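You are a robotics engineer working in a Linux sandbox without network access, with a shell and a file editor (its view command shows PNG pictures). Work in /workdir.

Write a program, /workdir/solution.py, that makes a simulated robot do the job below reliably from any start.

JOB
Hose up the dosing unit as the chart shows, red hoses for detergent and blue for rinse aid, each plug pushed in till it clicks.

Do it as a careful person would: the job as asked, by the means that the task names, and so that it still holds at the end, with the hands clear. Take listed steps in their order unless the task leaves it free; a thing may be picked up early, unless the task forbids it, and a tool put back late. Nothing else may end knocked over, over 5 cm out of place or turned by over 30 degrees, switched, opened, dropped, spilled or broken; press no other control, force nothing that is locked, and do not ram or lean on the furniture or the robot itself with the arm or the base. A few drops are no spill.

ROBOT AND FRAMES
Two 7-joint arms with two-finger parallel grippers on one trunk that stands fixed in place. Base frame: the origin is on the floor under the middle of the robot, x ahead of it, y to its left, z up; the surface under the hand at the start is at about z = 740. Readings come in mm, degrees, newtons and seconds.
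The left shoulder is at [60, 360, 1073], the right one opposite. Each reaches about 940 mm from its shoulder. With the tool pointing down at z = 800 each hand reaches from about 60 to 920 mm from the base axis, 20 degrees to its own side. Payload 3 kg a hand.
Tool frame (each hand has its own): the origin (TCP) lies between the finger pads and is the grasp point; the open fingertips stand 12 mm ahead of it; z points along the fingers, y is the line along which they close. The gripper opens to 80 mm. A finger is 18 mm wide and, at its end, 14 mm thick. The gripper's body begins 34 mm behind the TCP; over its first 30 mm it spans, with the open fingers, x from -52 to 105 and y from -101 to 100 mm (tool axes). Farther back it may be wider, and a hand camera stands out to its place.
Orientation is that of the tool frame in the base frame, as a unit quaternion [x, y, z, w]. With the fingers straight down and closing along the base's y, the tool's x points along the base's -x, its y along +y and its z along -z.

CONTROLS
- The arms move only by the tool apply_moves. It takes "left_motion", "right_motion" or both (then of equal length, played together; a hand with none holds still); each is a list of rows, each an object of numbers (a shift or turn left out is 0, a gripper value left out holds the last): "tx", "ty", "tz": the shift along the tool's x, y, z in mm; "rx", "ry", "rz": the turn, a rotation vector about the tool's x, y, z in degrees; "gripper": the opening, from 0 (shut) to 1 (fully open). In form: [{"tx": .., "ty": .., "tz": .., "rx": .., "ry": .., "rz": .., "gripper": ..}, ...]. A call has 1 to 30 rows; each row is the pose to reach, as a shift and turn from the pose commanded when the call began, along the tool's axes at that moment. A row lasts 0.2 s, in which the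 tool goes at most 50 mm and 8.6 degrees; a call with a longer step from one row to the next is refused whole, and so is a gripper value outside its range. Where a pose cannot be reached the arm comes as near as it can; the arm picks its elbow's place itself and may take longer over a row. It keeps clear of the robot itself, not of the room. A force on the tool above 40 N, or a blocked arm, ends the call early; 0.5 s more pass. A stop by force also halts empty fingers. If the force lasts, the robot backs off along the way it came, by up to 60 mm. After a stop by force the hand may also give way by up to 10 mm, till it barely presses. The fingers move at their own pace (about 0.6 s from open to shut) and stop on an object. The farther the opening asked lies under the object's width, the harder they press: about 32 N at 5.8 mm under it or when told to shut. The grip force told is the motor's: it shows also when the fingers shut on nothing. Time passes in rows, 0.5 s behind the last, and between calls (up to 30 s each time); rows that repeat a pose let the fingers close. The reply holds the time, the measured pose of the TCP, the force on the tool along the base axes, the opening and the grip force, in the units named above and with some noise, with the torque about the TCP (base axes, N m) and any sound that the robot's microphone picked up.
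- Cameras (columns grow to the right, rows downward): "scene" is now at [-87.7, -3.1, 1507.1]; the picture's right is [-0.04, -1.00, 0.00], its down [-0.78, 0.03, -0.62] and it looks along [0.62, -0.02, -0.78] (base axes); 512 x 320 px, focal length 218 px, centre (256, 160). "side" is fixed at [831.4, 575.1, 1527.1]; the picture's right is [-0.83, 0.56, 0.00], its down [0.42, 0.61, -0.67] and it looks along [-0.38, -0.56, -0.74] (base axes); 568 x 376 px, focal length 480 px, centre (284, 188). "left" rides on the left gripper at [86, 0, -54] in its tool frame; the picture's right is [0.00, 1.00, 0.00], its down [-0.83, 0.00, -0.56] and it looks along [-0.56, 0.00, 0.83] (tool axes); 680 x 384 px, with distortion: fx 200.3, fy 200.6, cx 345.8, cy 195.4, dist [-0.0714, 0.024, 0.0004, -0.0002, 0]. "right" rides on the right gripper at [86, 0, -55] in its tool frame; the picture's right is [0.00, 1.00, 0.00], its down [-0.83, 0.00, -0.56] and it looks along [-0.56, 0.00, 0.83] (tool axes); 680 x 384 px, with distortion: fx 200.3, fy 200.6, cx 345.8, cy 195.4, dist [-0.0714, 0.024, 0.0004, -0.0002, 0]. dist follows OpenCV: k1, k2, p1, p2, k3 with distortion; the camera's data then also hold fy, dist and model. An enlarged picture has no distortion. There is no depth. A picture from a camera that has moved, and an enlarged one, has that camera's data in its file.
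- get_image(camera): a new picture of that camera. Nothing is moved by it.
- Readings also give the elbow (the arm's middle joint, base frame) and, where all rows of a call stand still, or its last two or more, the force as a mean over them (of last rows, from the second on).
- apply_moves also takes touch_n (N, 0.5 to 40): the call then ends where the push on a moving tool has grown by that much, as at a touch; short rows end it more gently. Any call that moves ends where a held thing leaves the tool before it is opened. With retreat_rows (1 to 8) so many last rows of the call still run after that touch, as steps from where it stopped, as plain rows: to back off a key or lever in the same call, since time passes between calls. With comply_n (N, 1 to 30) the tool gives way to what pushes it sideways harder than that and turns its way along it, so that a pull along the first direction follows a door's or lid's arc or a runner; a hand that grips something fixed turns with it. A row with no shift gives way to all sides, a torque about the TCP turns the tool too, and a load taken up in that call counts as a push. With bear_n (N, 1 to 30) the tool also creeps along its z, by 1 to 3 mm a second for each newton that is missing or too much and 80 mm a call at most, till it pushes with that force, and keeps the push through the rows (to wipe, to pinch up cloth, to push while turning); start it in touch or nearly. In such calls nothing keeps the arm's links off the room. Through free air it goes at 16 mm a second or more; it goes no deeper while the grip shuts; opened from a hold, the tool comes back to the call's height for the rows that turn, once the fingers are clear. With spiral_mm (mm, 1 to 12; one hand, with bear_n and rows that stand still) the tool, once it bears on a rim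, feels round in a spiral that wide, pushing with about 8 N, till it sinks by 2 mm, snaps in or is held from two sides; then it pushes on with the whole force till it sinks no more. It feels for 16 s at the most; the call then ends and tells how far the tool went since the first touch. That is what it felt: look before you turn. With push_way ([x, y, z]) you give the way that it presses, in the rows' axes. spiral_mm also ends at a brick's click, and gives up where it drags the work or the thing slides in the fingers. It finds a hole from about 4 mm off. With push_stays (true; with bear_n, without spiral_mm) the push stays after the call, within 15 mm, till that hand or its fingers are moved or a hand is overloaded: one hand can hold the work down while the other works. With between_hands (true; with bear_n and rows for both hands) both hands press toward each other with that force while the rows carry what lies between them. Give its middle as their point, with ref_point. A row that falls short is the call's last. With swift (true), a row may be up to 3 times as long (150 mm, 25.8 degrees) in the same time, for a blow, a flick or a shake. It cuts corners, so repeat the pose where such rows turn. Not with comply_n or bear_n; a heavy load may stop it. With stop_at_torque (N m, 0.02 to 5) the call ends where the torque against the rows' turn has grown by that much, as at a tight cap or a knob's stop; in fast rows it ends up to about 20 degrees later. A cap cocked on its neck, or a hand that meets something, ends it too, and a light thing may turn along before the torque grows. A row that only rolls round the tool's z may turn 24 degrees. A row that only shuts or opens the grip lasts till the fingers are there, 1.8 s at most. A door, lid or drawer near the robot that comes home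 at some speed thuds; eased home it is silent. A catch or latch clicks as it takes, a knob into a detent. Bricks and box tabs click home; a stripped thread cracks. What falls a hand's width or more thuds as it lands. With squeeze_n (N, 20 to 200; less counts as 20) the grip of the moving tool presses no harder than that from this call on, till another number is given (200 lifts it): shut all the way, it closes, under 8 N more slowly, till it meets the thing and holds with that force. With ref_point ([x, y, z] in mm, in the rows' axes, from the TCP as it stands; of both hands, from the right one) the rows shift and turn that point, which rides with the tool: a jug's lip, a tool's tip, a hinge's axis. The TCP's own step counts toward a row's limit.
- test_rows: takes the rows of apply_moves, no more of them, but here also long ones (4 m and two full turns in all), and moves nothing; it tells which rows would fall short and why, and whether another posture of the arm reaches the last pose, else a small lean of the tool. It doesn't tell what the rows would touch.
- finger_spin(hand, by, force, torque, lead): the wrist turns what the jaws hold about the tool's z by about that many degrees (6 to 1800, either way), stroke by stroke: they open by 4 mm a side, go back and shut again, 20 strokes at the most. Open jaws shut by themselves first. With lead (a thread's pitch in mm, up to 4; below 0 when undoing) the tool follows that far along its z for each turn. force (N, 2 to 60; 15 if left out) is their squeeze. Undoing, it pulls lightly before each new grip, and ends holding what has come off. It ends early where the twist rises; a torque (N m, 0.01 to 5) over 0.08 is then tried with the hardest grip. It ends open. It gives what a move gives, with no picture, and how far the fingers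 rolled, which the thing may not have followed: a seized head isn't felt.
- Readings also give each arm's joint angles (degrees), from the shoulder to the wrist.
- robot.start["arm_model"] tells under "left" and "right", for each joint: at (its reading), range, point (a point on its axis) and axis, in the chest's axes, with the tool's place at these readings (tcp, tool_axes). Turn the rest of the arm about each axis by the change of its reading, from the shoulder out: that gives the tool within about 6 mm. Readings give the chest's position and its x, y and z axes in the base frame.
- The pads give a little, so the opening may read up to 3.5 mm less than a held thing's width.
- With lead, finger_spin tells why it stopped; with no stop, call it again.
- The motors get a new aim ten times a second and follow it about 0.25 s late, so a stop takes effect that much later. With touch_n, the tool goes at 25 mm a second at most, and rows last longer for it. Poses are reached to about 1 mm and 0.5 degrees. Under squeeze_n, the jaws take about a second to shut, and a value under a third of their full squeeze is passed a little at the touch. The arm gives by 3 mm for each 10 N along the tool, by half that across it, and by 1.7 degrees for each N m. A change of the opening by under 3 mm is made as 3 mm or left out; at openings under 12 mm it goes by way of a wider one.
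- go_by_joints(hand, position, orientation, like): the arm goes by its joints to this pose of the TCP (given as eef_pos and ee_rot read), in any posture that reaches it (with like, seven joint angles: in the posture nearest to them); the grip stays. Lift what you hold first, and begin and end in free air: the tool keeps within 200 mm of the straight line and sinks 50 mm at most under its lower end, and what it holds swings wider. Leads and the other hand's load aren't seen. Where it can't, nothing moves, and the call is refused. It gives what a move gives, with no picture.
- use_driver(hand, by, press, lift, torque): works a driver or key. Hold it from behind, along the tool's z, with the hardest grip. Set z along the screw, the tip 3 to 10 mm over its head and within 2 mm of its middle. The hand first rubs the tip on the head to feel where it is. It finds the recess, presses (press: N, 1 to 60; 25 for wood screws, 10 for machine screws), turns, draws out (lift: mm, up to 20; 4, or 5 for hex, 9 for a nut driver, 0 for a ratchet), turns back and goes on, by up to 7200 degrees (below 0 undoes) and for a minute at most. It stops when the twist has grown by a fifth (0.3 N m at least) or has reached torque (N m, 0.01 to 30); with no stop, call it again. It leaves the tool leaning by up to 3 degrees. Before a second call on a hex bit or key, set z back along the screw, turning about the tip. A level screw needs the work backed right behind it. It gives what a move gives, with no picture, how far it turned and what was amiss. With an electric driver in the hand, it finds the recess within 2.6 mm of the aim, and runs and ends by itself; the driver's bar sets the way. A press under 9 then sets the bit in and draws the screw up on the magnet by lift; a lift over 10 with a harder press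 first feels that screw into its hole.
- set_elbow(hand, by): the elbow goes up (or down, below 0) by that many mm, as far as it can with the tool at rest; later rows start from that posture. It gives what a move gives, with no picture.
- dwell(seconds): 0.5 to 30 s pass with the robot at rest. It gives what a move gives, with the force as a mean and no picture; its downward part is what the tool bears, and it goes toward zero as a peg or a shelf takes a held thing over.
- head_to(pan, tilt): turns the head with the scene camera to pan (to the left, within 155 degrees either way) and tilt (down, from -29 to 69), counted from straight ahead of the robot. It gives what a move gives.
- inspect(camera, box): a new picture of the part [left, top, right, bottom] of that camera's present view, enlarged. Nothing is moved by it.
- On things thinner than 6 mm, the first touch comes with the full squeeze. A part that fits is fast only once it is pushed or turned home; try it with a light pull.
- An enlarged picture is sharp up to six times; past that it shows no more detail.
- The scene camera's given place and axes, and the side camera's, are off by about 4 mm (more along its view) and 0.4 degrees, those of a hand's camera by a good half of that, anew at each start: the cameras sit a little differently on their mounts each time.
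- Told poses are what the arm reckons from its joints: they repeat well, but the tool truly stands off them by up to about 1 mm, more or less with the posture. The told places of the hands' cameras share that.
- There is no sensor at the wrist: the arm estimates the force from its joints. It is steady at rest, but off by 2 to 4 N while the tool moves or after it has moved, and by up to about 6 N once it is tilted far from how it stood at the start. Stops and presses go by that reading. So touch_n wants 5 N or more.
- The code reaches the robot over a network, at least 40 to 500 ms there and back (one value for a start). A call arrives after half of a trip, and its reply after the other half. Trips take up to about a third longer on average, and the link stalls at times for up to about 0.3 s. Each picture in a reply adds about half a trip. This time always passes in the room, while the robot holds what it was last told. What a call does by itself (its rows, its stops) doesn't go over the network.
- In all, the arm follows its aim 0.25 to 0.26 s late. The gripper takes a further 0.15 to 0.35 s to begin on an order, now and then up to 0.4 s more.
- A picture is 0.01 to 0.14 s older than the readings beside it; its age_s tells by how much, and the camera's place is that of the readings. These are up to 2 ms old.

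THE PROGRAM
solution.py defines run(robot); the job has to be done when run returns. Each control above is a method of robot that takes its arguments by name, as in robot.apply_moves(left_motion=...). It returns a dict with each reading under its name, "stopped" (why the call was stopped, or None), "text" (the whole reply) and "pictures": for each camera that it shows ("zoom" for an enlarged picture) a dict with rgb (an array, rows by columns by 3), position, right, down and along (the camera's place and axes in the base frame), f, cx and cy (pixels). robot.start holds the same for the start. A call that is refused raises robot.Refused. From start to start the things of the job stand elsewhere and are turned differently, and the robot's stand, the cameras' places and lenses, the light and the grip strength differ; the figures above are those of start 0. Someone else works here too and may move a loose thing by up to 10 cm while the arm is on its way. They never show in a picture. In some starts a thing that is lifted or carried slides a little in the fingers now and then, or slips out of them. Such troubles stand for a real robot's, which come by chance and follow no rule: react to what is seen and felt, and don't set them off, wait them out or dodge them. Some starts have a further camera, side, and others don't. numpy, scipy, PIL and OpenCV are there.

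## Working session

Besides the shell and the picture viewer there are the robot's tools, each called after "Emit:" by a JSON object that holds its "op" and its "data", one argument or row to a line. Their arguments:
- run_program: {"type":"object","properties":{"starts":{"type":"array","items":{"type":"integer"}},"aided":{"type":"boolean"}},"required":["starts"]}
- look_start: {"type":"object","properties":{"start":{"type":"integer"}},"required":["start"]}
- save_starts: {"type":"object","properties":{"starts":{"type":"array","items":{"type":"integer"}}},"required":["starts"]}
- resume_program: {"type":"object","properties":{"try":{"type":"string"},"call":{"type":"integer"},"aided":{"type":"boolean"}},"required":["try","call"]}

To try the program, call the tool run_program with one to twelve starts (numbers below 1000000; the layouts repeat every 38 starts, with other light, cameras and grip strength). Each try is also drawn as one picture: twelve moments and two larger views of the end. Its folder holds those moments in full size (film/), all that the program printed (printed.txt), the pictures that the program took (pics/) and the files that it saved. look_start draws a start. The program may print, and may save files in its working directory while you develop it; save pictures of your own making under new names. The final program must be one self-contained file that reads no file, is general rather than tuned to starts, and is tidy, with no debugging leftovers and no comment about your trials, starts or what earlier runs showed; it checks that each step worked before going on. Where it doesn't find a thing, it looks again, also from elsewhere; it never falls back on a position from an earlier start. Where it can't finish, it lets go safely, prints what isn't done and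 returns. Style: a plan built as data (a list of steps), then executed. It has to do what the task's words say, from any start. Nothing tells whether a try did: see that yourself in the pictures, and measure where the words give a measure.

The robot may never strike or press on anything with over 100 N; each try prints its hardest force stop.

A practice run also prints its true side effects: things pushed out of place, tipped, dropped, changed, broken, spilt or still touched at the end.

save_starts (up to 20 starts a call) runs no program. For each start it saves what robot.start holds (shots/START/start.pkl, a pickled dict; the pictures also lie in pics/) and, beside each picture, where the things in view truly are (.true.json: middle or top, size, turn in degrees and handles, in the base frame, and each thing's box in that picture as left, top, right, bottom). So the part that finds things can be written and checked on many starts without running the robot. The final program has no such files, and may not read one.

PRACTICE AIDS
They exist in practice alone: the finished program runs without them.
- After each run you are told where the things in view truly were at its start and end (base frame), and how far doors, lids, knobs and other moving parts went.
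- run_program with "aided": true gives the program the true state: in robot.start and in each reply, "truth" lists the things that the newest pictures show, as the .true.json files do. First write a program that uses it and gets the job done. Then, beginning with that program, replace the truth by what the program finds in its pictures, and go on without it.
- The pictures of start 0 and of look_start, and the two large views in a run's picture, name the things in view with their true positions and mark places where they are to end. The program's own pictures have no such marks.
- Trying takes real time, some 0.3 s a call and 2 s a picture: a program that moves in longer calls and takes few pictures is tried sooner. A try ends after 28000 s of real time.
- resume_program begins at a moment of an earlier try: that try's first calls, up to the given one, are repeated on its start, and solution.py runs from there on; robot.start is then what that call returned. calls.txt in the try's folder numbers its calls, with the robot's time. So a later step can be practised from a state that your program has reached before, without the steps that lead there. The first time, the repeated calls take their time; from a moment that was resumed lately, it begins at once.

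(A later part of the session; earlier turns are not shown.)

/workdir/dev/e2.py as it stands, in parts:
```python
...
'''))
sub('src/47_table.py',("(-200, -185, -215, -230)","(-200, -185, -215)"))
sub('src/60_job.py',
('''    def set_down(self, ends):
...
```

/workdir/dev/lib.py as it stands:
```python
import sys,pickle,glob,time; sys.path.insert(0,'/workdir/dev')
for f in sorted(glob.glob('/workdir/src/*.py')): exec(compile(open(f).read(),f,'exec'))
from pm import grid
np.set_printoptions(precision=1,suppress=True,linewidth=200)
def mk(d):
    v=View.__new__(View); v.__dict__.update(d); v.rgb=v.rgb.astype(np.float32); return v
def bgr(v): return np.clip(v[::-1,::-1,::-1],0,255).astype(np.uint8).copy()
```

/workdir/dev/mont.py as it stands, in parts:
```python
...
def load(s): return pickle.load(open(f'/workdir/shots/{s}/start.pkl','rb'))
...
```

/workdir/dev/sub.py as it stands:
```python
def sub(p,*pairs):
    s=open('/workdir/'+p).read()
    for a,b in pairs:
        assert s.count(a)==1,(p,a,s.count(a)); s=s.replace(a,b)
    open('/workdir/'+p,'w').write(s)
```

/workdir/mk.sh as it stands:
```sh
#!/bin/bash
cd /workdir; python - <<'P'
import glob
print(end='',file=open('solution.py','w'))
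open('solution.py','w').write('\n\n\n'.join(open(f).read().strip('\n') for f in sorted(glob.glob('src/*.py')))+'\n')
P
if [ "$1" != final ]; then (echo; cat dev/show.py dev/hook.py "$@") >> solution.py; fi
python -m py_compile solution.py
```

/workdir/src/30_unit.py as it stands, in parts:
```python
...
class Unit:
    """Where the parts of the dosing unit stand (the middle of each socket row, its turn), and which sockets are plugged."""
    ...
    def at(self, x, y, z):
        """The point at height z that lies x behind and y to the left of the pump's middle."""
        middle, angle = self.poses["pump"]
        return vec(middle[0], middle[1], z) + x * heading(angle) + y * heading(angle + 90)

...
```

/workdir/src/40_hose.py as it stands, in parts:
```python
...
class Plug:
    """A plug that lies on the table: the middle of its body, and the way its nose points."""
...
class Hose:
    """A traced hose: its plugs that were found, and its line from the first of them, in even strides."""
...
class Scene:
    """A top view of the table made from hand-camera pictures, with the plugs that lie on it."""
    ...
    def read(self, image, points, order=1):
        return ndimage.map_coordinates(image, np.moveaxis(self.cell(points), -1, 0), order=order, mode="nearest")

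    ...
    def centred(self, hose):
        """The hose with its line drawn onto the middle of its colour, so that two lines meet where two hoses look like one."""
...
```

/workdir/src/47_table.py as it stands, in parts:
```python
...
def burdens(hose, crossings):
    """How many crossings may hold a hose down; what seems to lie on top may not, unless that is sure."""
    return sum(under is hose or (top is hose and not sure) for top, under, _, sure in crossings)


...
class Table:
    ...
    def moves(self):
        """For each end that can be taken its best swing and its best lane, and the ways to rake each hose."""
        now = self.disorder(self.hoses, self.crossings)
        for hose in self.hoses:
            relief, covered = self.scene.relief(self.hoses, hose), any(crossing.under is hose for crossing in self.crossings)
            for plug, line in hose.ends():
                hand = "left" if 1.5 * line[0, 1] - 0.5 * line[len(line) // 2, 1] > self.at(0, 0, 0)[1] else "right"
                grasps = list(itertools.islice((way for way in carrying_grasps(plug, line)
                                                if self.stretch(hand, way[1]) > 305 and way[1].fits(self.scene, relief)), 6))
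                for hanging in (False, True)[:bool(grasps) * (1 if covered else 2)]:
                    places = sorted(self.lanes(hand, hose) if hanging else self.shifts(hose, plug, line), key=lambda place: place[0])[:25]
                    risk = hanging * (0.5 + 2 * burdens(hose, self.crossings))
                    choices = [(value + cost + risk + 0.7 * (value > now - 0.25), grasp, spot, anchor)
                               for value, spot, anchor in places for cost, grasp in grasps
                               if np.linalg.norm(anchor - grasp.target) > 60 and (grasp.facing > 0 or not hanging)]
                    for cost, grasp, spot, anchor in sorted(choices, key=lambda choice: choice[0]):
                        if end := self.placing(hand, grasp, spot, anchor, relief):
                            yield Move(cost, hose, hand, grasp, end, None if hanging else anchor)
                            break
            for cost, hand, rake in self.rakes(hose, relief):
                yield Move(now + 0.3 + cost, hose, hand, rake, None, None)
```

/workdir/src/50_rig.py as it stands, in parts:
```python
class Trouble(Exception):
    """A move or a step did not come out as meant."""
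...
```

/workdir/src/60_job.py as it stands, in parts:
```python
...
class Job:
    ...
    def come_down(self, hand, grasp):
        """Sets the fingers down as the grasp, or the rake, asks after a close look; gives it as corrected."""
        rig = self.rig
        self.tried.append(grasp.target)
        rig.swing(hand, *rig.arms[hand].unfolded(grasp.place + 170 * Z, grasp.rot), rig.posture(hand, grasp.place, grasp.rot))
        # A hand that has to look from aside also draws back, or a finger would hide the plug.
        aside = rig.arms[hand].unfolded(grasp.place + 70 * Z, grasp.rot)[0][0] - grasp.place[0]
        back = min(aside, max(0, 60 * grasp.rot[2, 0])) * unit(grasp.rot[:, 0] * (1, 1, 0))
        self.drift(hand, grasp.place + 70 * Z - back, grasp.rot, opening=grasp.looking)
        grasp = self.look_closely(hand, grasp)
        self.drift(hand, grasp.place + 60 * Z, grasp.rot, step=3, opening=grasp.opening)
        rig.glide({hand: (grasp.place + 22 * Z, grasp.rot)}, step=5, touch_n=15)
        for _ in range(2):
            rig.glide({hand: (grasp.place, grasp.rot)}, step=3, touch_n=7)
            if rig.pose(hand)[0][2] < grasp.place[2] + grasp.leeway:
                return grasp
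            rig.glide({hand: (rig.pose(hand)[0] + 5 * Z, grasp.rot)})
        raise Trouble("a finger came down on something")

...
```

View /workdir/view/a.png

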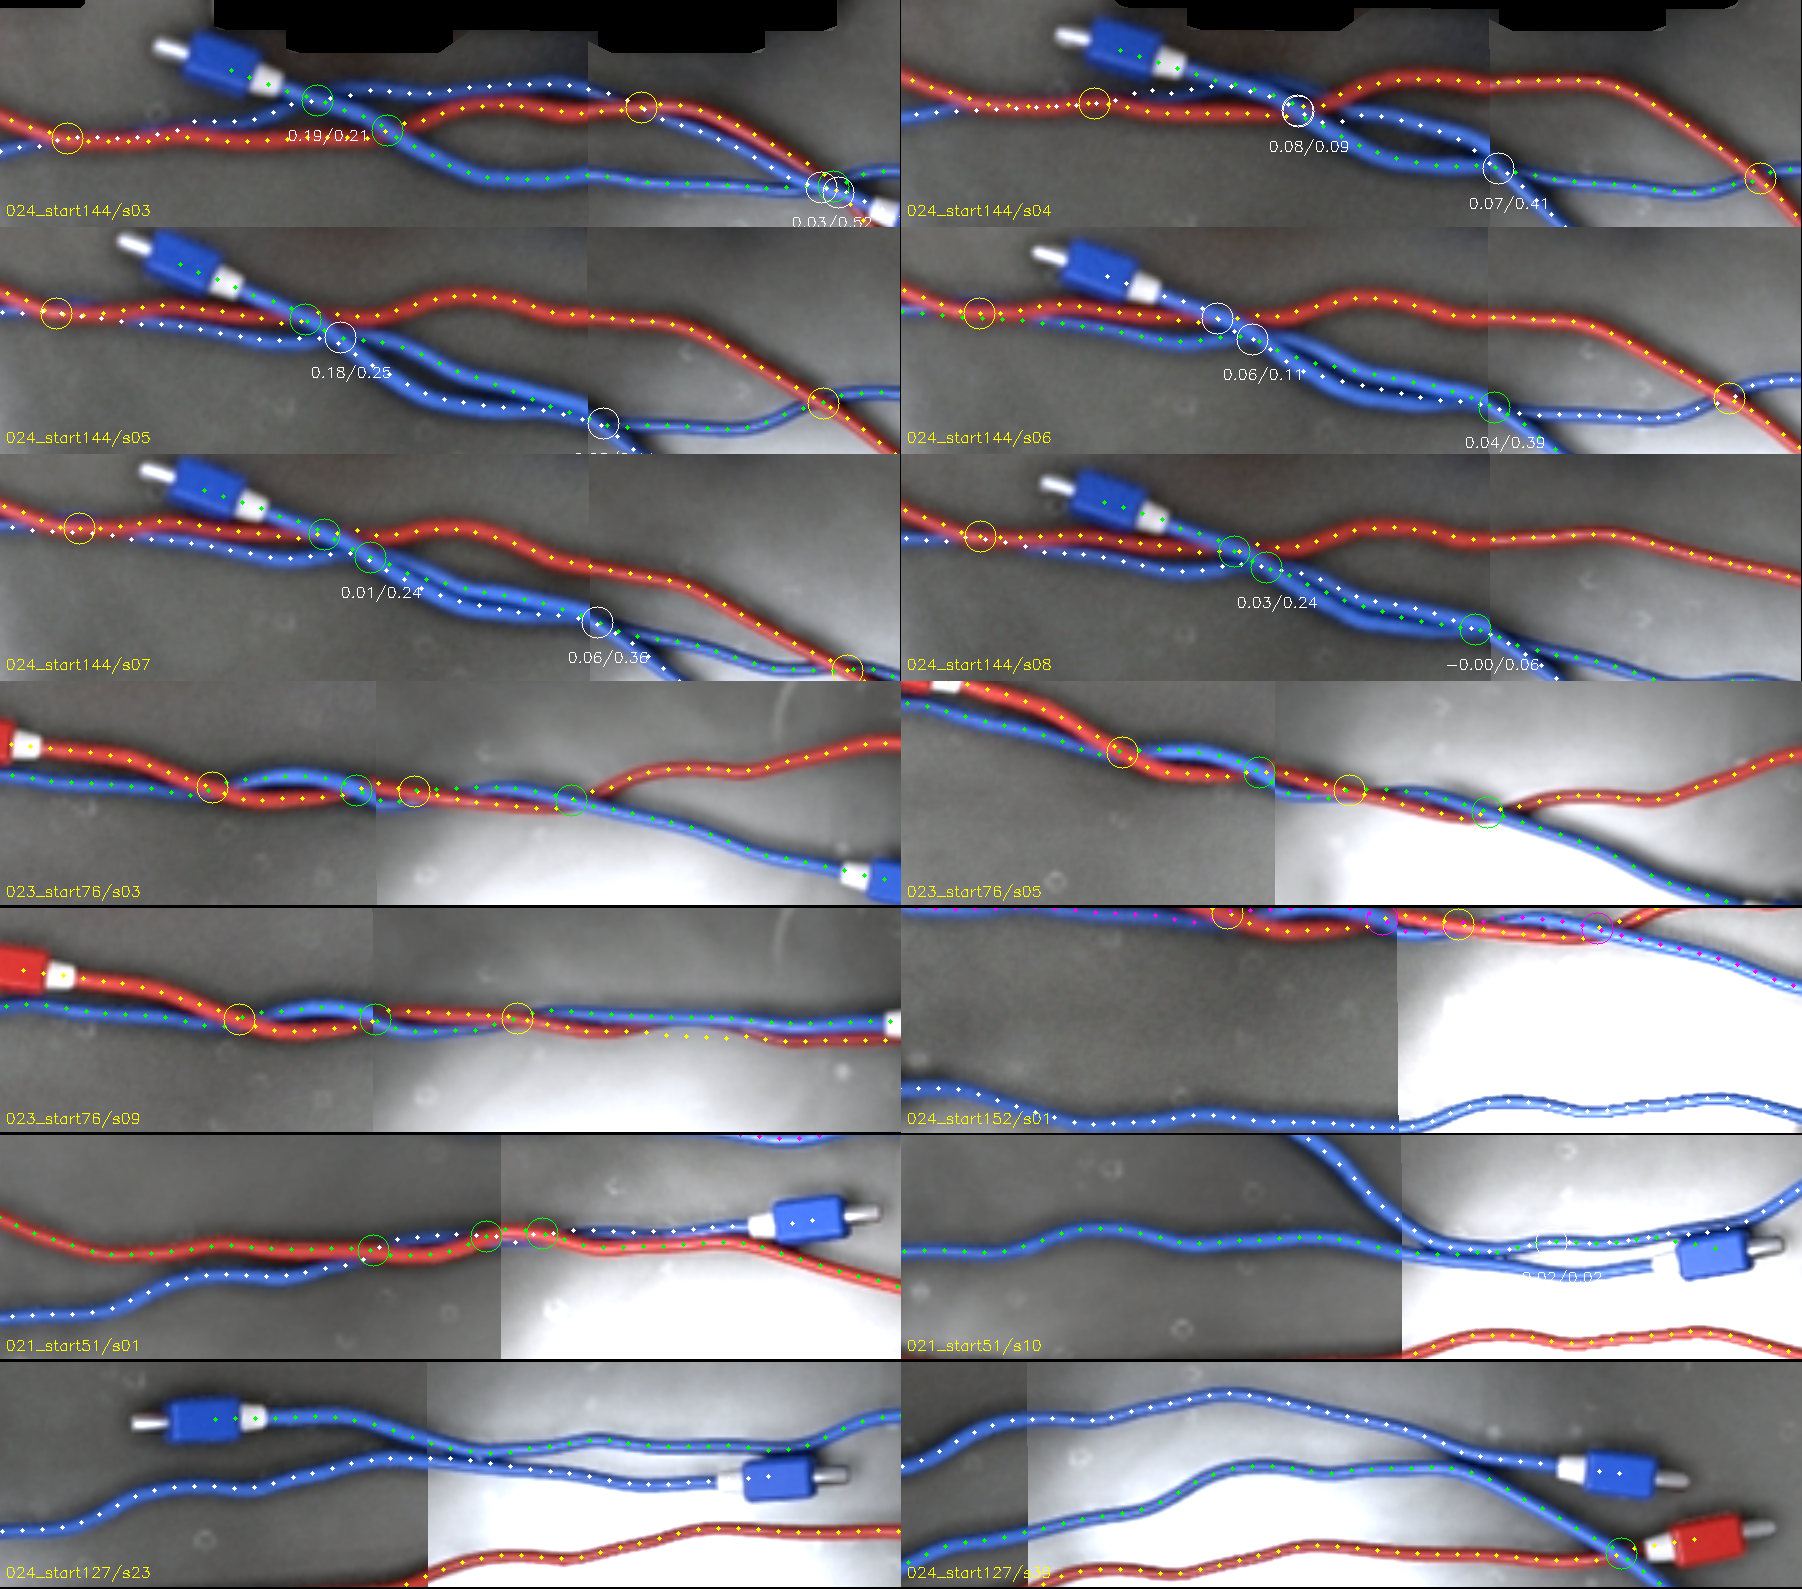

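```bash
cd /workdir && python - <<'E'
L=open('runs/024_start127/log.txt').read().split('\n')
import re
for i,l in enumerate(L):
    if l.startswith('recover'):
        j=max(k for k in range(i) if L[k].startswith('take') or L[k].startswith('rake'))
        seg=L[j:i]
        if len(seg)<18:
            print(re.sub('array','',seg[0])); print('  ',[x.strip() for x in seg if 'corrected' in x], [re.sub(r'q\[.*?\]','',x)[14:90] for x in seg[-4:] if 'touch' in x][-1:])
E
ls runs/024_start127 | grep -v "pkl\|top"| tr '\n' ' '
```

```text
take right (([ 365.6, -120.2,  748.5]), ([ 0., -1.,  0.]), 17, (20, 0, 1, 0, 0, 0))
   ['corrected [-0.   1.1  0. ] [ 0.1 -1.   0. ]'] ["ply r [ 366.1 -119.3  759.9]  g28.6 F[0 0 2] ['touch_n'] stopped in row 3 (r"]
take right (([ 366.4, -119.9,  748.5]), ([-0.2, -1. ,  0. ]), 17, (0, 0, 1, 0, 0, 0))
   ['corrected [0.5 1.8 0. ] [ 0.1 -1.   0. ]'] ["ply r [ 367.  -117.7  757.7]  g28.6 F[-1 -1  1] ['touch_n'] stopped in row 3"]
take right (([ 365.2, -119.6,  748.5]), ([-0.1, -1. ,  0. ]), 17, (40, 0, 1, 0, 0, 0))
   ['corrected [ 0.5 -0.1  0. ] [-0.3 -1.   0. ]'] ["ply r [ 366.1 -119.   760.3]  g28.6 F[ 0 -2  2] ['touch_n'] stopped in row 3"]
take right (([ 365.6, -119.6,  748.5]), ([ 0., -1.,  0.]), 17, (20, 0, 1, 0, 0, 0))
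   ['corrected [-0.   0.7  0. ] [ 0.1 -1.   0. ]'] ["ply r [ 364.6 -119.2  759.7]  g28.8 F[ 0 -1  1] ['touch_n'] stopped in row 3"]
take left (([318. , 409.5, 748.5]), ([-0.1,  1. ,  0. ]), 17, (40, 0, 1, 0, 0, 0))
   ['corrected [ 0.7 -2.   0. ] [-0.1  1.   0. ]'] ["ply l [318.6 407.2 756.6]  g29.0 F[0 0 0] ['touch_n'] "]
take right (([ 373.1, -142.6,  748.5]), ([ 0.1, -1. ,  0. ]), 17, (0, 0, 1, 0, 6, 0))
   ['corrected [1.3 1.4 0. ] [ 0.4 -0.9  0. ]'] ["ply r [ 374.4 -140.9  769.2]  g29.3 F[ 0 -1  0] ['touch_n'] stopped in row 4"]
take right (([ 373.4, -142.6,  748.5]), ([ 0.1, -1. ,  0. ]), 17, (0, -12, 1, 0, 0, 0))
   ['corrected [1.7 1.5 0. ] [-0.3 -0.9  0. ]'] ["ply r [ 377.5 -141.4  765.7]  g29.7 F[ 0 -2  0] ['touch_n'] stopped in row 4"]
take right (([ 373.2, -142.5,  748.5]), ([ 0.1, -1. ,  0. ]), 17, (0, -12, 1, 0, 0, 0))
   ['corrected [2.  1.5 0. ] [-0.3 -1.   0. ]'] ["ply r [ 377.1 -141.6  765.6]  g28.8 F[-1 -2  0] ['touch_n'] stopped in row 4"]
take right (([ 386.1, -442.5,  748.5]), ([ 0.1, -1. ,  0. ]), 17, (43, 0, 1, 10, 0, 0))
   ['corrected [0.  3.2 0. ] [ 0.1 -1.   0. ]'] []
take right (([ 272.5, -143.4,  748.5]), ([-0.1, -1. ,  0. ]), 17, (43, 0, 1, 10, 0, 0))
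   ['corrected [0. 0. 0.] [-0.1 -1.   0. ]'] []
take right (([ 378.5, -237.6,  748.5]), ([-0.1, -1. ,  0. ]), 17, (0, 0, 1, 0, 6, 0))
   ['corrected [0.6 2.7 0. ] [-0.1 -1.   0. ]'] ["pply r [ 379.5 -234.9  762.1]  g28.8 F[ 1 -1  2] ['touch_n'] stopped in row "]
take right (([ 378.6, -237.8,  748.5]), ([-0.1, -1. ,  0. ]), 17, (0, 0, 1, 0, 6, 0))
   ['corrected [0.2 2.8 0. ] [-0.1 -1.   0. ]'] ["pply r [ 378.3 -234.6  762.7]  g28.8 F[0 0 3] ['touch_n'] stopped in row 3 ("]
calls.txt d04_edge0.jpg d10_trouble.jpg d12_trouble.jpg d14_trouble.jpg d16_trouble.jpg d20_trouble.jpg d22_edge0.jpg d24_trouble.jpg d26_trouble.jpg d28_trouble.jpg d32_shiftleft.jpg d33_trouble.jpg d36_shiftright.jpg d37_trouble.jpg d40_trouble.jpg d42_trouble.jpg film film.png log.txt pics printed.txt solution.py 
```

```bash
cd /workdir && python - <<'E'
exec(open('dev/sub.py').read())
sub('src/47_table.py',('risk = hanging * (0.5 + 2 * burdens(hose, self.crossings))','risk = hanging * (0.5 + 5 * burdens(hose, self.crossings))'))
sub('src/60_job.py',('''        raise Trouble("a finger came down on something")''','''        self.tried.append(grasp.target)
        raise Trouble("a finger came down on something")'''))
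E
./mk.sh dev/x1.py && python - <<'E'
exec(open('/workdir/dev/lib.py').read())
# a hose of which only the collar end is seen must still give a line
p=Plug('red',400,0,0); h=Hose([p],np.array([[376,0,743.],[368,0,743.]])); print(len(h.line))
vs,po,pl=pickle.load(open('runs/024_start144/s01.pkl','rb')); vs=[mk(v) for v in vs]; u=Unit(po); sc=Scene(vs,u,u.at(-345,-600,0),u.at(20,450,0),1.5)
print(sc.centred(h).line)
E
python dev/v6.py 024_start144/s0{2,3,4,5,6,7,8} 023_start76/s05 024_start182/s07
```

```text
5
[[400.   0. 743.]
 [392.   0. 743.]
 [384.   0. 743.]
 [376.   0. 743.]
 [368.   0. 743.]]
024_start144/s02 3 ['blue', 'blue'] [0, 0, 0] ['2.41/0.60', '2.10/0.07', '2.41/0.17', '0.13/2.04', '0.03/82.30', '0.21/0.27', '0.60/0.08'] now 17.6 ['18.2R', '18.2R', '18.2R', '18.2R', '18.2R'] ('left', (15, 0))
024_start144/s03 3 ['blue', 'blue'] [0, 0, 0] ['2.41/0.51', '2.14/0.06', '2.40/0.15', '0.09/2.03', '0.05/77.91', '0.52/0.03', '0.19/0.21'] now 19.6 ['18.3S', '20.1R', '20.1R', '20.1R', '20.1R'] ('right', (0, 0, 1, 0, 0, 0))
024_start144/s04 3 ['blue', 'blue'] [0, 0, 0] ['0.05/1.96', '2.17/0.08', '2.17/0.08', '0.10/72.45', '0.09/0.08', '0.41/0.07'] now 16.1 ['9.8S', '15.8S', '16.6R', '16.6R', '16.7R'] ('right', (0, 0, 1, 0, 0, 0))
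024_start144/s05 3 ['blue', 'blue'] [0, 0, 0] ['2.33/0.06', '0.03/1.98', '0.08/7.11', '0.25/0.18', '0.44/0.05'] now 14.6 ['8.3S', '14.3S', '15.1R', '15.1R', '15.1R'] ('right', (0, 0, 1, 0, 0, 0))
024_start144/s06 3 ['blue', 'blue'] [0, 0, 0] ['0.02/5.21', '0.04/2.04', '2.36/0.12', '0.04/0.39', '0.11/0.06'] now 14.3 ['14.8R', '14.8R', '14.8R', '14.8R', '14.8R'] ('left', (15, 0))
024_start144/s07 3 ['blue', 'blue'] [0, 0, 0] ['0.03/2.01', '2.43/0.11', '0.07/4.64', '0.01/0.24', '0.36/0.06'] now 14.6 ['12.1S', '15.2R', '15.2R', '15.2R', '15.2R'] ('right', (0, 12, 1, 0, 0, 0))
024_start144/s08 3 ['blue', 'blue'] [0, 0, 0] ['2.34/0.05', '0.03/2.77', '0.03/0.24', '-0.00/0.06'] now 12.0 ['5.9S', '12.4R', '12.4R', '12.4R', '12.4R'] ('right', (20, 0, 1, 0, 0, 0))
023_start76/s05 2 ['blue', 'red'] [0, 0] ['2.17/0.01', '0.02/2.19', '2.36/0.36', '0.04/2.23'] now 8.4 ['7.5S', '9.0R', '9.0R', '9.0R', '9.0R'] ('right', (0, 0, 1, 0, 0, 0))
024_start182/s07 3 ['blue', 'blue'] [0, 0, 0] ['2.38/0.07', '0.06/2.14', '0.04/71.56', '0.06/62.71', '2.38/0.81', '0.00/0.80'] now 12.9 ['11.6S', '12.1S', '13.4R', '13.4R', '13.5R'] ('right', (0, 0, 1, 0, 0, 0))
```

Emit:
{"op": "run_program", "data": {
  "starts": [220,258,296,165,203,190,174,163]
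}}

```text
start 220: the program ran to its end; ended at 971 s after 677 calls; force stops 0; side effects: none; picture: runs/025_start220/film.png
truly, at the start (base frame, mm): red hose middle [281.0, 117.0, 744.0]; red hose plug middle [278.0, 381.0, 748.0], turned -61.0 degrees; red hose plug middle [285.0, -146.0, 748.0], turned -78.0 degrees; blue hose middle [455.0, -114.0, 745.0]; blue hose plug middle [481.0, 138.0, 749.0], turned 72.0 degrees; blue hose plug middle [449.0, -371.0, 748.0], turned -130.0 degrees; red hose middle [453.0, 57.0, 748.0]; red hose plug middle [484.0, 314.0, 748.0], turned 44.0 degrees; red hose plug middle [365.0, -169.0, 748.0], turned 33.0 degrees; blue hose middle [461.0, 108.0, 745.0]; blue hose plug middle [467.0, 370.0, 748.0], turned -92.0 degrees; blue hose plug middle [422.0, -145.0, 750.0], turned 68.0 degrees; blanking plug middle [558.0, -235.0, 798.0], turned 90.0 degrees; hose chart middle [741.0, 109.0, 903.0], turned -93.0 degrees; stacking post middle [378.0, 480.0, 785.0], turned 90.0 degrees; cross divider middle [585.0, 567.0, 771.0], turned -90.0 degrees
truly, at the end (base frame, mm): red hose middle [575.0, 143.0, 982.0]; red hose plug middle [550.0, 245.0, 875.0], turned 145.0 degrees; red hose plug middle [548.0, 110.0, 838.0], turned -10.0 degrees; blue hose middle [611.0, -152.0, 930.0]; blue hose plug middle [548.0, -70.0, 838.0], turned -175.0 degrees; blue hose plug middle [558.0, -187.0, 798.0], turned 25.0 degrees; red hose middle [585.0, -124.0, 922.0]; red hose plug middle [548.0, 54.0, 838.0], turned -175.0 degrees; red hose plug middle [558.0, -283.0, 798.0], turned 36.0 degrees; blue hose middle [562.0, 140.0, 964.0]; blue hose plug middle [550.0, 325.0, 875.0], turned 141.0 degrees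; blue hose plug middle [548.0, -14.0, 838.0], turned -10.0 degrees; blanking plug middle [558.0, -235.0, 798.0], turned 90.0 degrees; hose chart middle [741.0, 109.0, 903.0], turned -93.0 degrees; stacking post middle [378.0, 480.0, 785.0], turned 90.0 degrees
All four hoses have clicked in and are seen in their sockets.
0RSSSRSRSSSSS1SH3H2

start 258: the program ran to its end; ended at 1112 s after 791 calls; force stops 1, the hardest at 40 N; side effects: none; picture: runs/025_start258/film.png
truly, at the start (base frame, mm): red hose middle [281.0, 117.0, 744.0]; red hose plug middle [278.0, 381.0, 748.0], turned -61.0 degrees; red hose plug middle [285.0, -146.0, 748.0], turned -78.0 degrees; blue hose middle [455.0, -114.0, 745.0]; blue hose plug middle [481.0, 139.0, 749.0], turned 72.0 degrees; blue hose plug middle [449.0, -370.0, 748.0], turned -130.0 degrees; red hose middle [453.0, 57.0, 748.0]; red hose plug middle [483.0, 314.0, 748.0], turned 44.0 degrees; red hose plug middle [365.0, -169.0, 748.0], turned 33.0 degrees; blue hose middle [461.0, 109.0, 745.0]; blue hose plug middle [467.0, 370.0, 748.0], turned -92.0 degrees; blue hose plug middle [422.0, -145.0, 750.0], turned 68.0 degrees; blanking plug middle [558.0, -235.0, 798.0], turned 90.0 degrees; hose chart middle [740.0, 109.0, 903.0], turned -93.0 degrees; stacking post middle [378.0, 480.0, 785.0], turned 90.0 degrees; cross divider middle [585.0, 567.0, 771.0], turned -90.0 degrees
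truly, at the end (base frame, mm): red hose middle [576.0, 143.0, 982.0]; red hose plug middle [550.0, 245.0, 875.0], turned 144.0 degrees; red hose plug middle [548.0, 110.0, 838.0], turned -10.0 degrees; blue hose middle [562.0, 140.0, 964.0]; blue hose plug middle [550.0, 325.0, 875.0], turned 142.0 degrees; blue hose plug middle [548.0, -14.0, 838.0], turned -10.0 degrees; red hose middle [568.0, -129.0, 926.0]; red hose plug middle [548.0, 54.0, 838.0], turned -175.0 degrees; red hose plug middle [558.0, -283.0, 798.0], turned 35.0 degrees; blue hose middle [596.0, -157.0, 939.0]; blue hose plug middle [548.0, -70.0, 838.0], turned -175.0 degrees; blue hose plug middle [558.0, -187.0, 798.0], turned 25.0 degrees; blanking plug middle [558.0, -235.0, 798.0], turned 90.0 degrees; hose chart middle [740.0, 109.0, 903.0], turned -93.0 degrees; stacking post middle [378.0, 480.0, 785.0], turned 90.0 degrees
Trying anew: stopped in row 4 (right hand): the arm was blocked (forearm on something outside).
Trying anew: stopped in row 4 (right hand): the arm was blocked (forearm on something outside).
Trying anew: stopped in row 4 (right hand): the arm was blocked (forearm on something outside).
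All four hoses have clicked in and are seen in their sockets.
0RSRS!!!RSRSRSSSSSSSS12S3

start 296: the program ran to its end; ended at 809 s after 492 calls; force stops 2, the hardest at 40 N; side effects: none; picture: runs/025_start296/film.png
truly, at the start (base frame, mm): red hose middle [281.0, 117.0, 744.0]; red hose plug middle [278.0, 381.0, 748.0], turned -61.0 degrees; red hose plug middle [285.0, -146.0, 748.0], turned -78.0 degrees; blue hose middle [455.0, -114.0, 745.0]; blue hose plug middle [481.0, 139.0, 749.0], turned 72.0 degrees; blue hose plug middle [449.0, -370.0, 748.0], turned -130.0 degrees; red hose middle [453.0, 57.0, 748.0]; red hose plug middle [483.0, 314.0, 748.0], turned 44.0 degrees; red hose plug middle [365.0, -169.0, 748.0], turned 33.0 degrees; blue hose middle [461.0, 109.0, 745.0]; blue hose plug middle [467.0, 370.0, 748.0], turned -92.0 degrees; blue hose plug middle [422.0, -145.0, 750.0], turned 68.0 degrees; blanking plug middle [558.0, -235.0, 798.0], turned 90.0 degrees; hose chart middle [740.0, 109.0, 903.0], turned -93.0 degrees; stacking post middle [378.0, 480.0, 785.0], turned 90.0 degrees
truly, at the end (base frame, mm): red hose middle [587.0, 144.0, 977.0]; red hose plug middle [550.0, 245.0, 875.0], turned 145.0 degrees; red hose plug middle [548.0, 110.0, 838.0], turned -10.0 degrees; blue hose middle [604.0, -154.0, 935.0]; blue hose plug middle [548.0, -70.0, 838.0], turned -175.0 degrees; blue hose plug middle [558.0, -187.0, 798.0], turned 25.0 degrees; red hose middle [578.0, -122.0, 920.0]; red hose plug middle [548.0, 54.0, 838.0], turned 95.0 degrees; red hose plug middle [558.0, -283.0, 798.0], turned 35.0 degrees; blue hose middle [564.0, 145.0, 960.0]; blue hose plug middle [550.0, 325.0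, 875.0], turned 52.0 degrees; blue hose plug middle [549.0, -14.0, 838.0], turned -10.0 degrees; blanking plug middle [558.0, -235.0, 798.0], turned 90.0 degrees; hose chart middle [740.0, 109.0, 903.0], turned -93.0 degrees; stacking post middle [378.0, 480.0, 785.0], turned 90.0 degrees
All four hoses have clicked in and are seen in their sockets.
0RSSSS1SH2H3

start 165: the program ran to its end; ended at 637 s after 377 calls; force stops 0; side effects: none; picture: runs/025_start165/film.png
truly, at the start (base frame, mm): red hose middle [284.0, -47.0, 744.0]; red hose plug middle [291.0, 217.0, 748.0], turned -63.0 degrees; red hose plug middle [278.0, -310.0, 748.0], turned -80.0 degrees; blue hose middle [449.0, -138.0, 744.0]; blue hose plug middle [476.0, 125.0, 748.0], turned 36.0 degrees; blue hose plug middle [405.0, -398.0, 748.0], turned 41.0 degrees; red hose middle [407.0, 9.0, 748.0]; red hose plug middle [433.0, 271.0, 748.0], turned -112.0 degrees; red hose plug middle [372.0, -252.0, 748.0], turned 26.0 degrees; blue hose middle [394.0, 137.0, 744.0]; blue hose plug middle [374.0, 400.0, 748.0], turned -76.0 degrees; blue hose plug middle [420.0, -126.0, 748.0], turned -87.0 degrees; blanking plug middle [558.0, -235.0, 798.0], turned 90.0 degrees; hose chart middle [740.0, 100.0, 903.0], turned -94.0 degrees; stacking post middle [378.0, 480.0, 785.0], turned 90.0 degrees; stacking post middle [378.0, 538.0, 785.0], turned 90.0 degrees
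truly, at the end (base frame, mm): red hose middle [565.0, 144.0, 985.0]; red hose plug middle [550.0, 245.0, 875.0], turned 145.0 degrees; red hose plug middle [548.0, 110.0, 838.0], turned -10.0 degrees; blue hose middle [546.0, 143.0, 962.0]; blue hose plug middle [550.0, 325.0, 875.0], turned 51.0 degrees; blue hose plug middle [548.0, -14.0, 838.0], turned -10.0 degrees; red hose middle [592.0, -124.0, 914.0]; red hose plug middle [547.0, 54.0, 838.0], turned 95.0 degrees; red hose plug middle [558.0, -283.0, 798.0], turned 35.0 degrees; blue hose middle [621.0, -149.0, 920.0]; blue hose plug middle [548.0, -70.0, 838.0], turned -174.0 degrees; blue hose plug middle [558.0, -187.0, 798.0], turned 25.0 degrees; blanking plug middle [558.0, -235.0, 798.0], turned 90.0 degrees; hose chart middle [740.0, 100.0, 903.0], turned -94.0 degrees; stacking post middle [378.0, 480.0, 785.0], turned 90.0 degrees
All four hoses have clicked in and are seen in their sockets.
0HRS13H2

start 203: the program ran to its end; ended at 651 s after 453 calls; force stops 0; side effects: none; picture: runs/025_start203/film.png
truly, at the start (base frame, mm): red hose middle [284.0, -47.0, 744.0]; red hose plug middle [291.0, 217.0, 748.0], turned -63.0 degrees; red hose plug middle [278.0, -310.0, 748.0], turned -80.0 degrees; blue hose middle [449.0, -138.0, 744.0]; blue hose plug middle [476.0, 125.0, 748.0], turned 36.0 degrees; blue hose plug middle [405.0, -398.0, 748.0], turned 41.0 degrees; red hose middle [407.0, 9.0, 748.0]; red hose plug middle [434.0, 270.0, 748.0], turned -112.0 degrees; red hose plug middle [372.0, -252.0, 748.0], turned 26.0 degrees; blue hose middle [394.0, 137.0, 744.0]; blue hose plug middle [374.0, 400.0, 748.0], turned -76.0 degrees; blue hose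 plug middle [420.0, -127.0, 748.0], turned -87.0 degrees; hose chart middle [740.0, 100.0, 903.0], turned -94.0 degrees; blanking plug middle [558.0, -235.0, 798.0], turned 90.0 degrees; stacking post middle [378.0, 480.0, 785.0], turned 90.0 degrees
truly, at the end (base frame, mm): red hose middle [565.0, 144.0, 985.0]; red hose plug middle [550.0, 245.0, 875.0], turned 145.0 degrees; red hose plug middle [548.0, 110.0, 838.0], turned -10.0 degrees; blue hose middle [548.0, 143.0, 961.0]; blue hose plug middle [550.0, 325.0, 875.0], turned 52.0 degrees; blue hose plug middle [549.0, -14.0, 838.0], turned -9.0 degrees; red hose middle [593.0, -124.0, 914.0]; red hose plug middle [548.0, 54.0, 838.0], turned 95.0 degrees; red hose plug middle [558.0, -283.0, 798.0], turned 35.0 degrees; blue hose middle [623.0, -149.0, 919.0]; blue hose plug middle [548.0, -70.0, 838.0], turned -176.0 degrees; blue hose plug middle [558.0, -187.0, 798.0], turned 25.0 degrees; blanking plug middle [558.0, -235.0, 798.0], turned 90.0 degrees; hose chart middle [740.0, 100.0, 903.0], turned -94.0 degrees; stacking post middle [378.0, 480.0, 785.0], turned 90.0 degrees
All four hoses have clicked in and are seen in their sockets.
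0HSSSRS13H2

start 190: the program ran to its end; ended at 1056 s after 686 calls; force stops 0; side effects: none; picture: runs/025_start190/film.png
truly, at the start (base frame, mm): red hose middle [409.0, 113.0, 744.0]; red hose plug middle [397.0, 377.0, 748.0], turned -74.0 degrees; red hose plug middle [423.0, -151.0, 748.0], turned -95.0 degrees; blue hose middle [440.0, -25.0, 744.0]; blue hose plug middle [451.0, 239.0, 748.0], turned 14.0 degrees; blue hose plug middle [419.0, -287.0, 748.0], turned 49.0 degrees; red hose middle [525.0, -100.0, 746.0]; red hose plug middle [538.0, 162.0, 749.0], turned 83.0 degrees; red hose plug middle [516.0, -361.0, 748.0], turned -9.0 degrees; blue hose middle [519.0, 47.0, 746.0]; blue hose plug middle [554.0, 307.0, 748.0], turned 157.0 degrees; blue hose plug middle [481.0, -212.0, 748.0], turned 30.0 degrees; blanking plug middle [658.0, -235.0, 798.0], turned 90.0 degrees; stacking post middle [478.0, 480.0, 785.0], turned 90.0 degrees; stacking post middle [478.0, 538.0, 785.0], turned 90.0 degrees; orange marker peg middle [420.0, 509.0, 767.0], turned 90.0 degrees
truly, at the end (base frame, mm): red hose middle [670.0, 144.0, 984.0]; red hose plug middle [650.0, 245.0, 875.0], turned 145.0 degrees; red hose plug middle [648.0, 110.0, 838.0], turned -10.0 degrees; blue hose middle [692.0, -158.0, 941.0]; blue hose plug middle [648.0, -70.0, 838.0], turned -175.0 degrees; blue hose plug middle [658.0, -187.0, 798.0], turned 25.0 degrees; red hose middle [662.0, -128.0, 927.0]; red hose plug middle [648.0, 54.0, 838.0], turned -175.0 degrees; red hose plug middle [658.0, -283.0, 798.0], turned 35.0 degrees; blue hose middle [659.0, 140.0, 964.0]; blue hose plug middle [650.0, 325.0, 875.0], turned 141.0 degrees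; blue hose plug middle [648.0, -14.0, 838.0], turned -10.0 degrees; blanking plug middle [659.0, -235.0, 798.0], turned 90.0 degrees; hose chart middle [846.0, 19.0, 903.0], turned -105.0 degrees; stacking post middle [478.0, 480.0, 785.0], turned 90.0 degrees
All four hoses have clicked in and are seen in their sockets.
10RSSRRSSSSSSSSSSS23

start 174: the program ran to its end; ended at 587 s after 347 calls; force stops 0; side effects: none; picture: runs/025_start174/film.png
truly, at the start (base frame, mm): red hose middle [323.0, 110.0, 744.0]; red hose plug middle [310.0, 373.0, 748.0], turned -59.0 degrees; red hose plug middle [336.0, -153.0, 748.0], turned -76.0 degrees; blue hose middle [477.0, 81.0, 744.0]; blue hose plug middle [471.0, 345.0, 748.0], turned -80.0 degrees; blue hose plug middle [490.0, -183.0, 748.0], turned -80.0 degrees; red hose middle [437.0, -43.0, 744.0]; red hose plug middle [438.0, 220.0, 748.0], turned -63.0 degrees; red hose plug middle [436.0, -307.0, 748.0], turned -78.0 degrees; blue hose middle [386.0, 11.0, 744.0]; blue hose plug middle [398.0, 274.0, 748.0], turned -64.0 degrees; blue hose plug middle [374.0, -252.0, 748.0], turned -82.0 degrees; blanking plug middle [558.0, -235.0, 798.0], turned 90.0 degrees; hose chart middle [729.0, 81.0, 903.0], turned -85.0 degrees; stacking post middle [378.0, 480.0, 785.0], turned 90.0 degrees; cross divider middle [535.0, 567.0, 771.0], turned -90.0 degrees
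truly, at the end (base frame, mm): red hose middle [568.0, 144.0, 984.0]; red hose plug middle [550.0, 245.0, 875.0], turned 145.0 degrees; red hose plug middle [548.0, 110.0, 838.0], turned -10.0 degrees; blue hose middle [551.0, 141.0, 960.0]; blue hose plug middle [550.0, 325.0, 875.0], turned 52.0 degrees; blue hose plug middle [549.0, -14.0, 838.0], turned -10.0 degrees; red hose middle [595.0, -127.0, 912.0]; red hose plug middle [548.0, 54.0, 838.0], turned 95.0 degrees; red hose plug middle [558.0, -283.0, 798.0], turned 36.0 degrees; blue hose middle [625.0, -151.0, 915.0]; blue hose plug middle [548.0, -70.0, 838.0], turned -175.0 degrees; blue hose plug middle [558.0, -187.0, 798.0], turned 25.0 degrees; blanking plug middle [559.0, -235.0, 798.0], turned 90.0 degrees; hose chart middle [729.0, 81.0, 903.0], turned -85.0 degrees; stacking post middle [378.0, 480.0, 785.0], turned 90.0 degrees
All four hoses have clicked in and are seen in their sockets.
01H3RH2

start 163: the program ran to its end; ended at 648 s after 367 calls; force stops 0; side effects: none; picture: runs/025_start163/film.png
truly, at the start (base frame, mm): red hose middle [343.0, 63.0, 744.0]; red hose plug middle [341.0, 326.0, 748.0], turned -89.0 degrees; red hose plug middle [364.0, -200.0, 748.0], turned -79.0 degrees; blue hose middle [317.0, -96.0, 745.0]; blue hose plug middle [318.0, 169.0, 751.0], turned -175.0 degrees; blue hose plug middle [302.0, -360.0, 748.0], turned -40.0 degrees; red hose middle [435.0, -71.0, 744.0]; red hose plug middle [452.0, 190.0, 748.0], turned -39.0 degrees; red hose plug middle [422.0, -333.0, 748.0], turned -84.0 degrees; blue hose middle [483.0, 61.0, 744.0]; blue hose plug middle [475.0, 326.0, 748.0], turned -82.0 degrees; blue hose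 plug middle [488.0, -204.0, 748.0], turned -84.0 degrees; blanking plug middle [558.0, -285.0, 798.0], turned 90.0 degrees; hose chart middle [726.0, -123.0, 903.0], turned -104.0 degrees; cross divider middle [585.0, 517.0, 771.0], turned -90.0 degrees; cross divider middle [535.0, 517.0, 771.0], turned -90.0 degrees
truly, at the end (base frame, mm): red hose middle [584.0, 91.0, 978.0]; red hose plug middle [550.0, 195.0, 875.0], turned 145.0 degrees; red hose plug middle [548.0, 60.0, 838.0], turned -10.0 degrees; blue hose middle [613.0, -203.0, 928.0]; blue hose plug middle [548.0, -120.0, 838.0], turned -175.0 degrees; blue hose plug middle [558.0, -237.0, 798.0], turned 26.0 degrees; red hose middle [586.0, -173.0, 918.0]; red hose plug middle [548.0, 4.0, 838.0], turned 95.0 degrees; red hose plug middle [558.0, -333.0, 798.0], turned 35.0 degrees; blue hose middle [562.0, 88.0, 963.0]; blue hose plug middle [550.0, 275.0, 875.0], turned 142.0 degrees; blue hose plug middle [548.0, -64.0, 838.0], turned -10.0 degrees; blanking plug middle [559.0, -285.0, 798.0], turned 90.0 degrees; hose chart middle [726.0, -123.0, 903.0], turned -104.0 degrees; stacking post middle [378.0, 430.0, 785.0], turned 90.0 degrees
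All four hoses have clicked in and are seen in their sockets.
01H3RRH2
```

```bash
cd /workdir && grep -n -B7 -A3 "blocked" runs/025_start258/log.txt | sed 's/array//g' | cut -c1-190 | head -48; echo; grep -n "force" runs/025_start296/log.txt runs/025_start258/log.txt | cut -c1-230; grep -n -i "force\|stop" runs/025_start296/calls.txt | head; ls runs/025_start258 | grep trouble
```

```text
182-  #168 227s apply r [ 351.3 -379.4  756.2] q[  -5   15    2  160   71   20 -168] g16.2 F[0 0 0]  
183-  #169 228s apply r [ 351.3 -379.7  781.3] q[  -4    8    1  163   63   22 -160] g16.2 F[-1  0  0]  
184-  #170 228s apply r [ 375.7 -379.8  810.6] q[  -4    3   -1  163   50   26 -148] g16.2 F[-1 -1 -1]  
185-swing_over right (([ 423.4, -398.3,  748.5]), ([ 0., -1.,  0.]), 17, (-20, 0, 1, 0, 0, 0)) 
186-  #171 230s go_by r [ 384.8 -265.4  970.2] q[ -16  -32   27  163   44   52 -113] g16.2 F[0 0 1]  
187-  #172 232s go_by r [ 418.5 -270.3  967.2] q[ -17  -24   25  158   41   49 -112] g16.2 F[-1  0  1]  
188-  #173 233s go_by r [ 418.6 -356.7  871.1] q[ -41   -7   39  159   44   35 -132] g16.2 F[0 0 1]  
189:  #174 235s apply r [ 423.6 -395.8  787.2] q[ -43   15   33  155   36   18 -136] g16.2 F[-1  0  0]  stopped in row 4 (right hand): the arm was blocked (forearm on something outside); the
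190-recover
191-  #176 236s dwell  
192-  #177 238s apply l [ 378.4  539.4 1079.4] q[ -5 -35 -21 149 -13  65 -62] g29.0 F[-1  0  2]  
--
196-  #181 242s apply l [ 378.7  539.5 1079.6] q[ -5 -35 -21 149 -13  65 -62] g80.0 F[ 0 -1  0]  
197-park left
198-  #182 243s go_by l [ 378.7  539.5 1079.6] q[ -5 -35 -21 149 -13  65 -62] g80.0 F[ 0 -1  1]  
199-swing_over right (([ 423.4, -398.3,  748.5]), ([ 0., -1.,  0.]), 17, (-20, 0, 1, 0, 0, 0)) 
200-  #183 245s go_by r [ 384.9 -264.9  970.8] q[ -14  -31   25  163   43   52 -112] g16.2 F[ 0 -1  0]  
201-  #184 246s go_by r [ 418.6 -269.8  967.3] q[  -8  -23   17  159   37   47 -110] g16.2 F[-1  0  0]  
202-  #185 247s go_by r [ 418.  -357.1  871.6] q[ -38   -6   36  159   44   35 -131] g16.2 F[-1  0  1]  
203:  #186 249s apply r [ 423.3 -396.8  783.1] q[ -41   15   31  155   39   18 -139] g16.2 F[0 0 0]  stopped in row 4 (right hand): the arm was blocked (forearm on something outside); the co
204-recover
205-  #188 251s dwell  
206-  #189 252s apply l [ 378.7  539.7 1079.5] q[ -5 -35 -21 149 -13  65 -62] g80.0 F[ 0 -1  0]  
--
210-  #193 255s apply l [ 378.7  539.3 1079.6] q[ -5 -35 -21 149 -13  65 -62] g80.0 F[-1  0  0]  
211-park left
212-  #194 256s go_by l [ 378.7  539.3 1079.6] q[ -5 -35 -21 149 -13  65 -62] g80.0 F[-1  0  0]  
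213-swing_over right (([ 423.4, -398.3,  748.5]), ([ 0., -1.,  0.]), 17, (-20, 0, 1, 0, 0, 0)) 
214-  #195 258s go_by r [ 385.4 -265.   970.7] q[  -9  -30   20  163   40   50 -110] g16.2 F[ 0 -1  0]  
215-  #196 259s go_by r [ 418.6 -270.7  967.2] q[ -11  -23   19  159   38   47 -111] g16.2 F[0 0 0]  
216-  #197 261s go_by r [ 418.3 -356.7  871.2] q[ -43   -7   40  159   45   36 -132] g16.2 F[-1  0  1]  
217:  #198 262s apply r [ 423.4 -395.2  789.4] q[ -44   14   35  156   36   19 -136] g16.2 F[-1  0  0]  stopped in row 4 (right hand): the arm was blocked (forearm on something outside); the
218-recover
219-  #200 264s dwell  
220-  #201 265s apply l [ 378.9  540.3 1079.3] q[ -5 -35 -21 149 -13  65 -62] g80.0 F[0 0 1]  

runs/025_start296/log.txt:202:  #184 281s apply r [ 422.9 -146.1  765.5] q[  23   21    8  145   68   16 -137] g16.0 F[0 1 2] ['touch_n'] stopped in row 5 (right hand): the force on the tool changed by as much as was asked; the co
runs/025_start296/log.txt:237:  #212 325s apply r [ 423.  -209.4  758.4] q[ 18  20   2 154  -8   5 -62] g16.2 F[0 0 5] ['touch_n'] stopped in row 5 (right hand): the force on the tool changed by as much as was asked; the commanded
runs/025_start296/log.txt:433:  #372 597s apply l [545.7 328.4 887.8] q[  18    6  -16  145  113   29 -141] g16.2 F[4 2 4] ['bear_n'] stopped in row 3 (left hand): the force on the tool passed its limit at 40 N (the readings are f
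runs/025_start296/log.txt:545:  #464 755s apply r [ 553.4 -285.7  809.4] q[  32   22  -23  138  129   29 -145] g16.2 F[ 4 -1  2] ['bear_n'] stopped in row 3 (right hand): the force on the tool passed its limit at 40 N (the reading
runs/025_start258/log.txt:48:  #54 65s apply l [544.3 249.5 885.4] q[  47    9  -34  143  129   25 -143] g16.0 F[0 0 4] ['bear_n'] stopped in row 3 (left hand): the force on the tool passed its limit at 40 N (the readings are from
runs/025_start258/log.txt:157:  #147 194s apply l [ 446.1 -241.6  759.8] q[ 52  52   7  88 -32  35  82] g0.0 F[ 0 -1  3] ['touch_n'] stopped in row 8 (left hand): the force on the tool changed by as much as was asked; the commande
runs/025_start258/log.txt:381:  #338 462s apply l [435.5 -77.8 759.7] q[ 59  35 -10 123 -24  12  75] g0.0 F[0 0 3] ['touch_n'] stopped in row 8 (left hand): the force on the tool changed by as much as was asked; the commanded pose
d06_trouble.jpg
d07_trouble.jpg
d08_trouble.jpg
```

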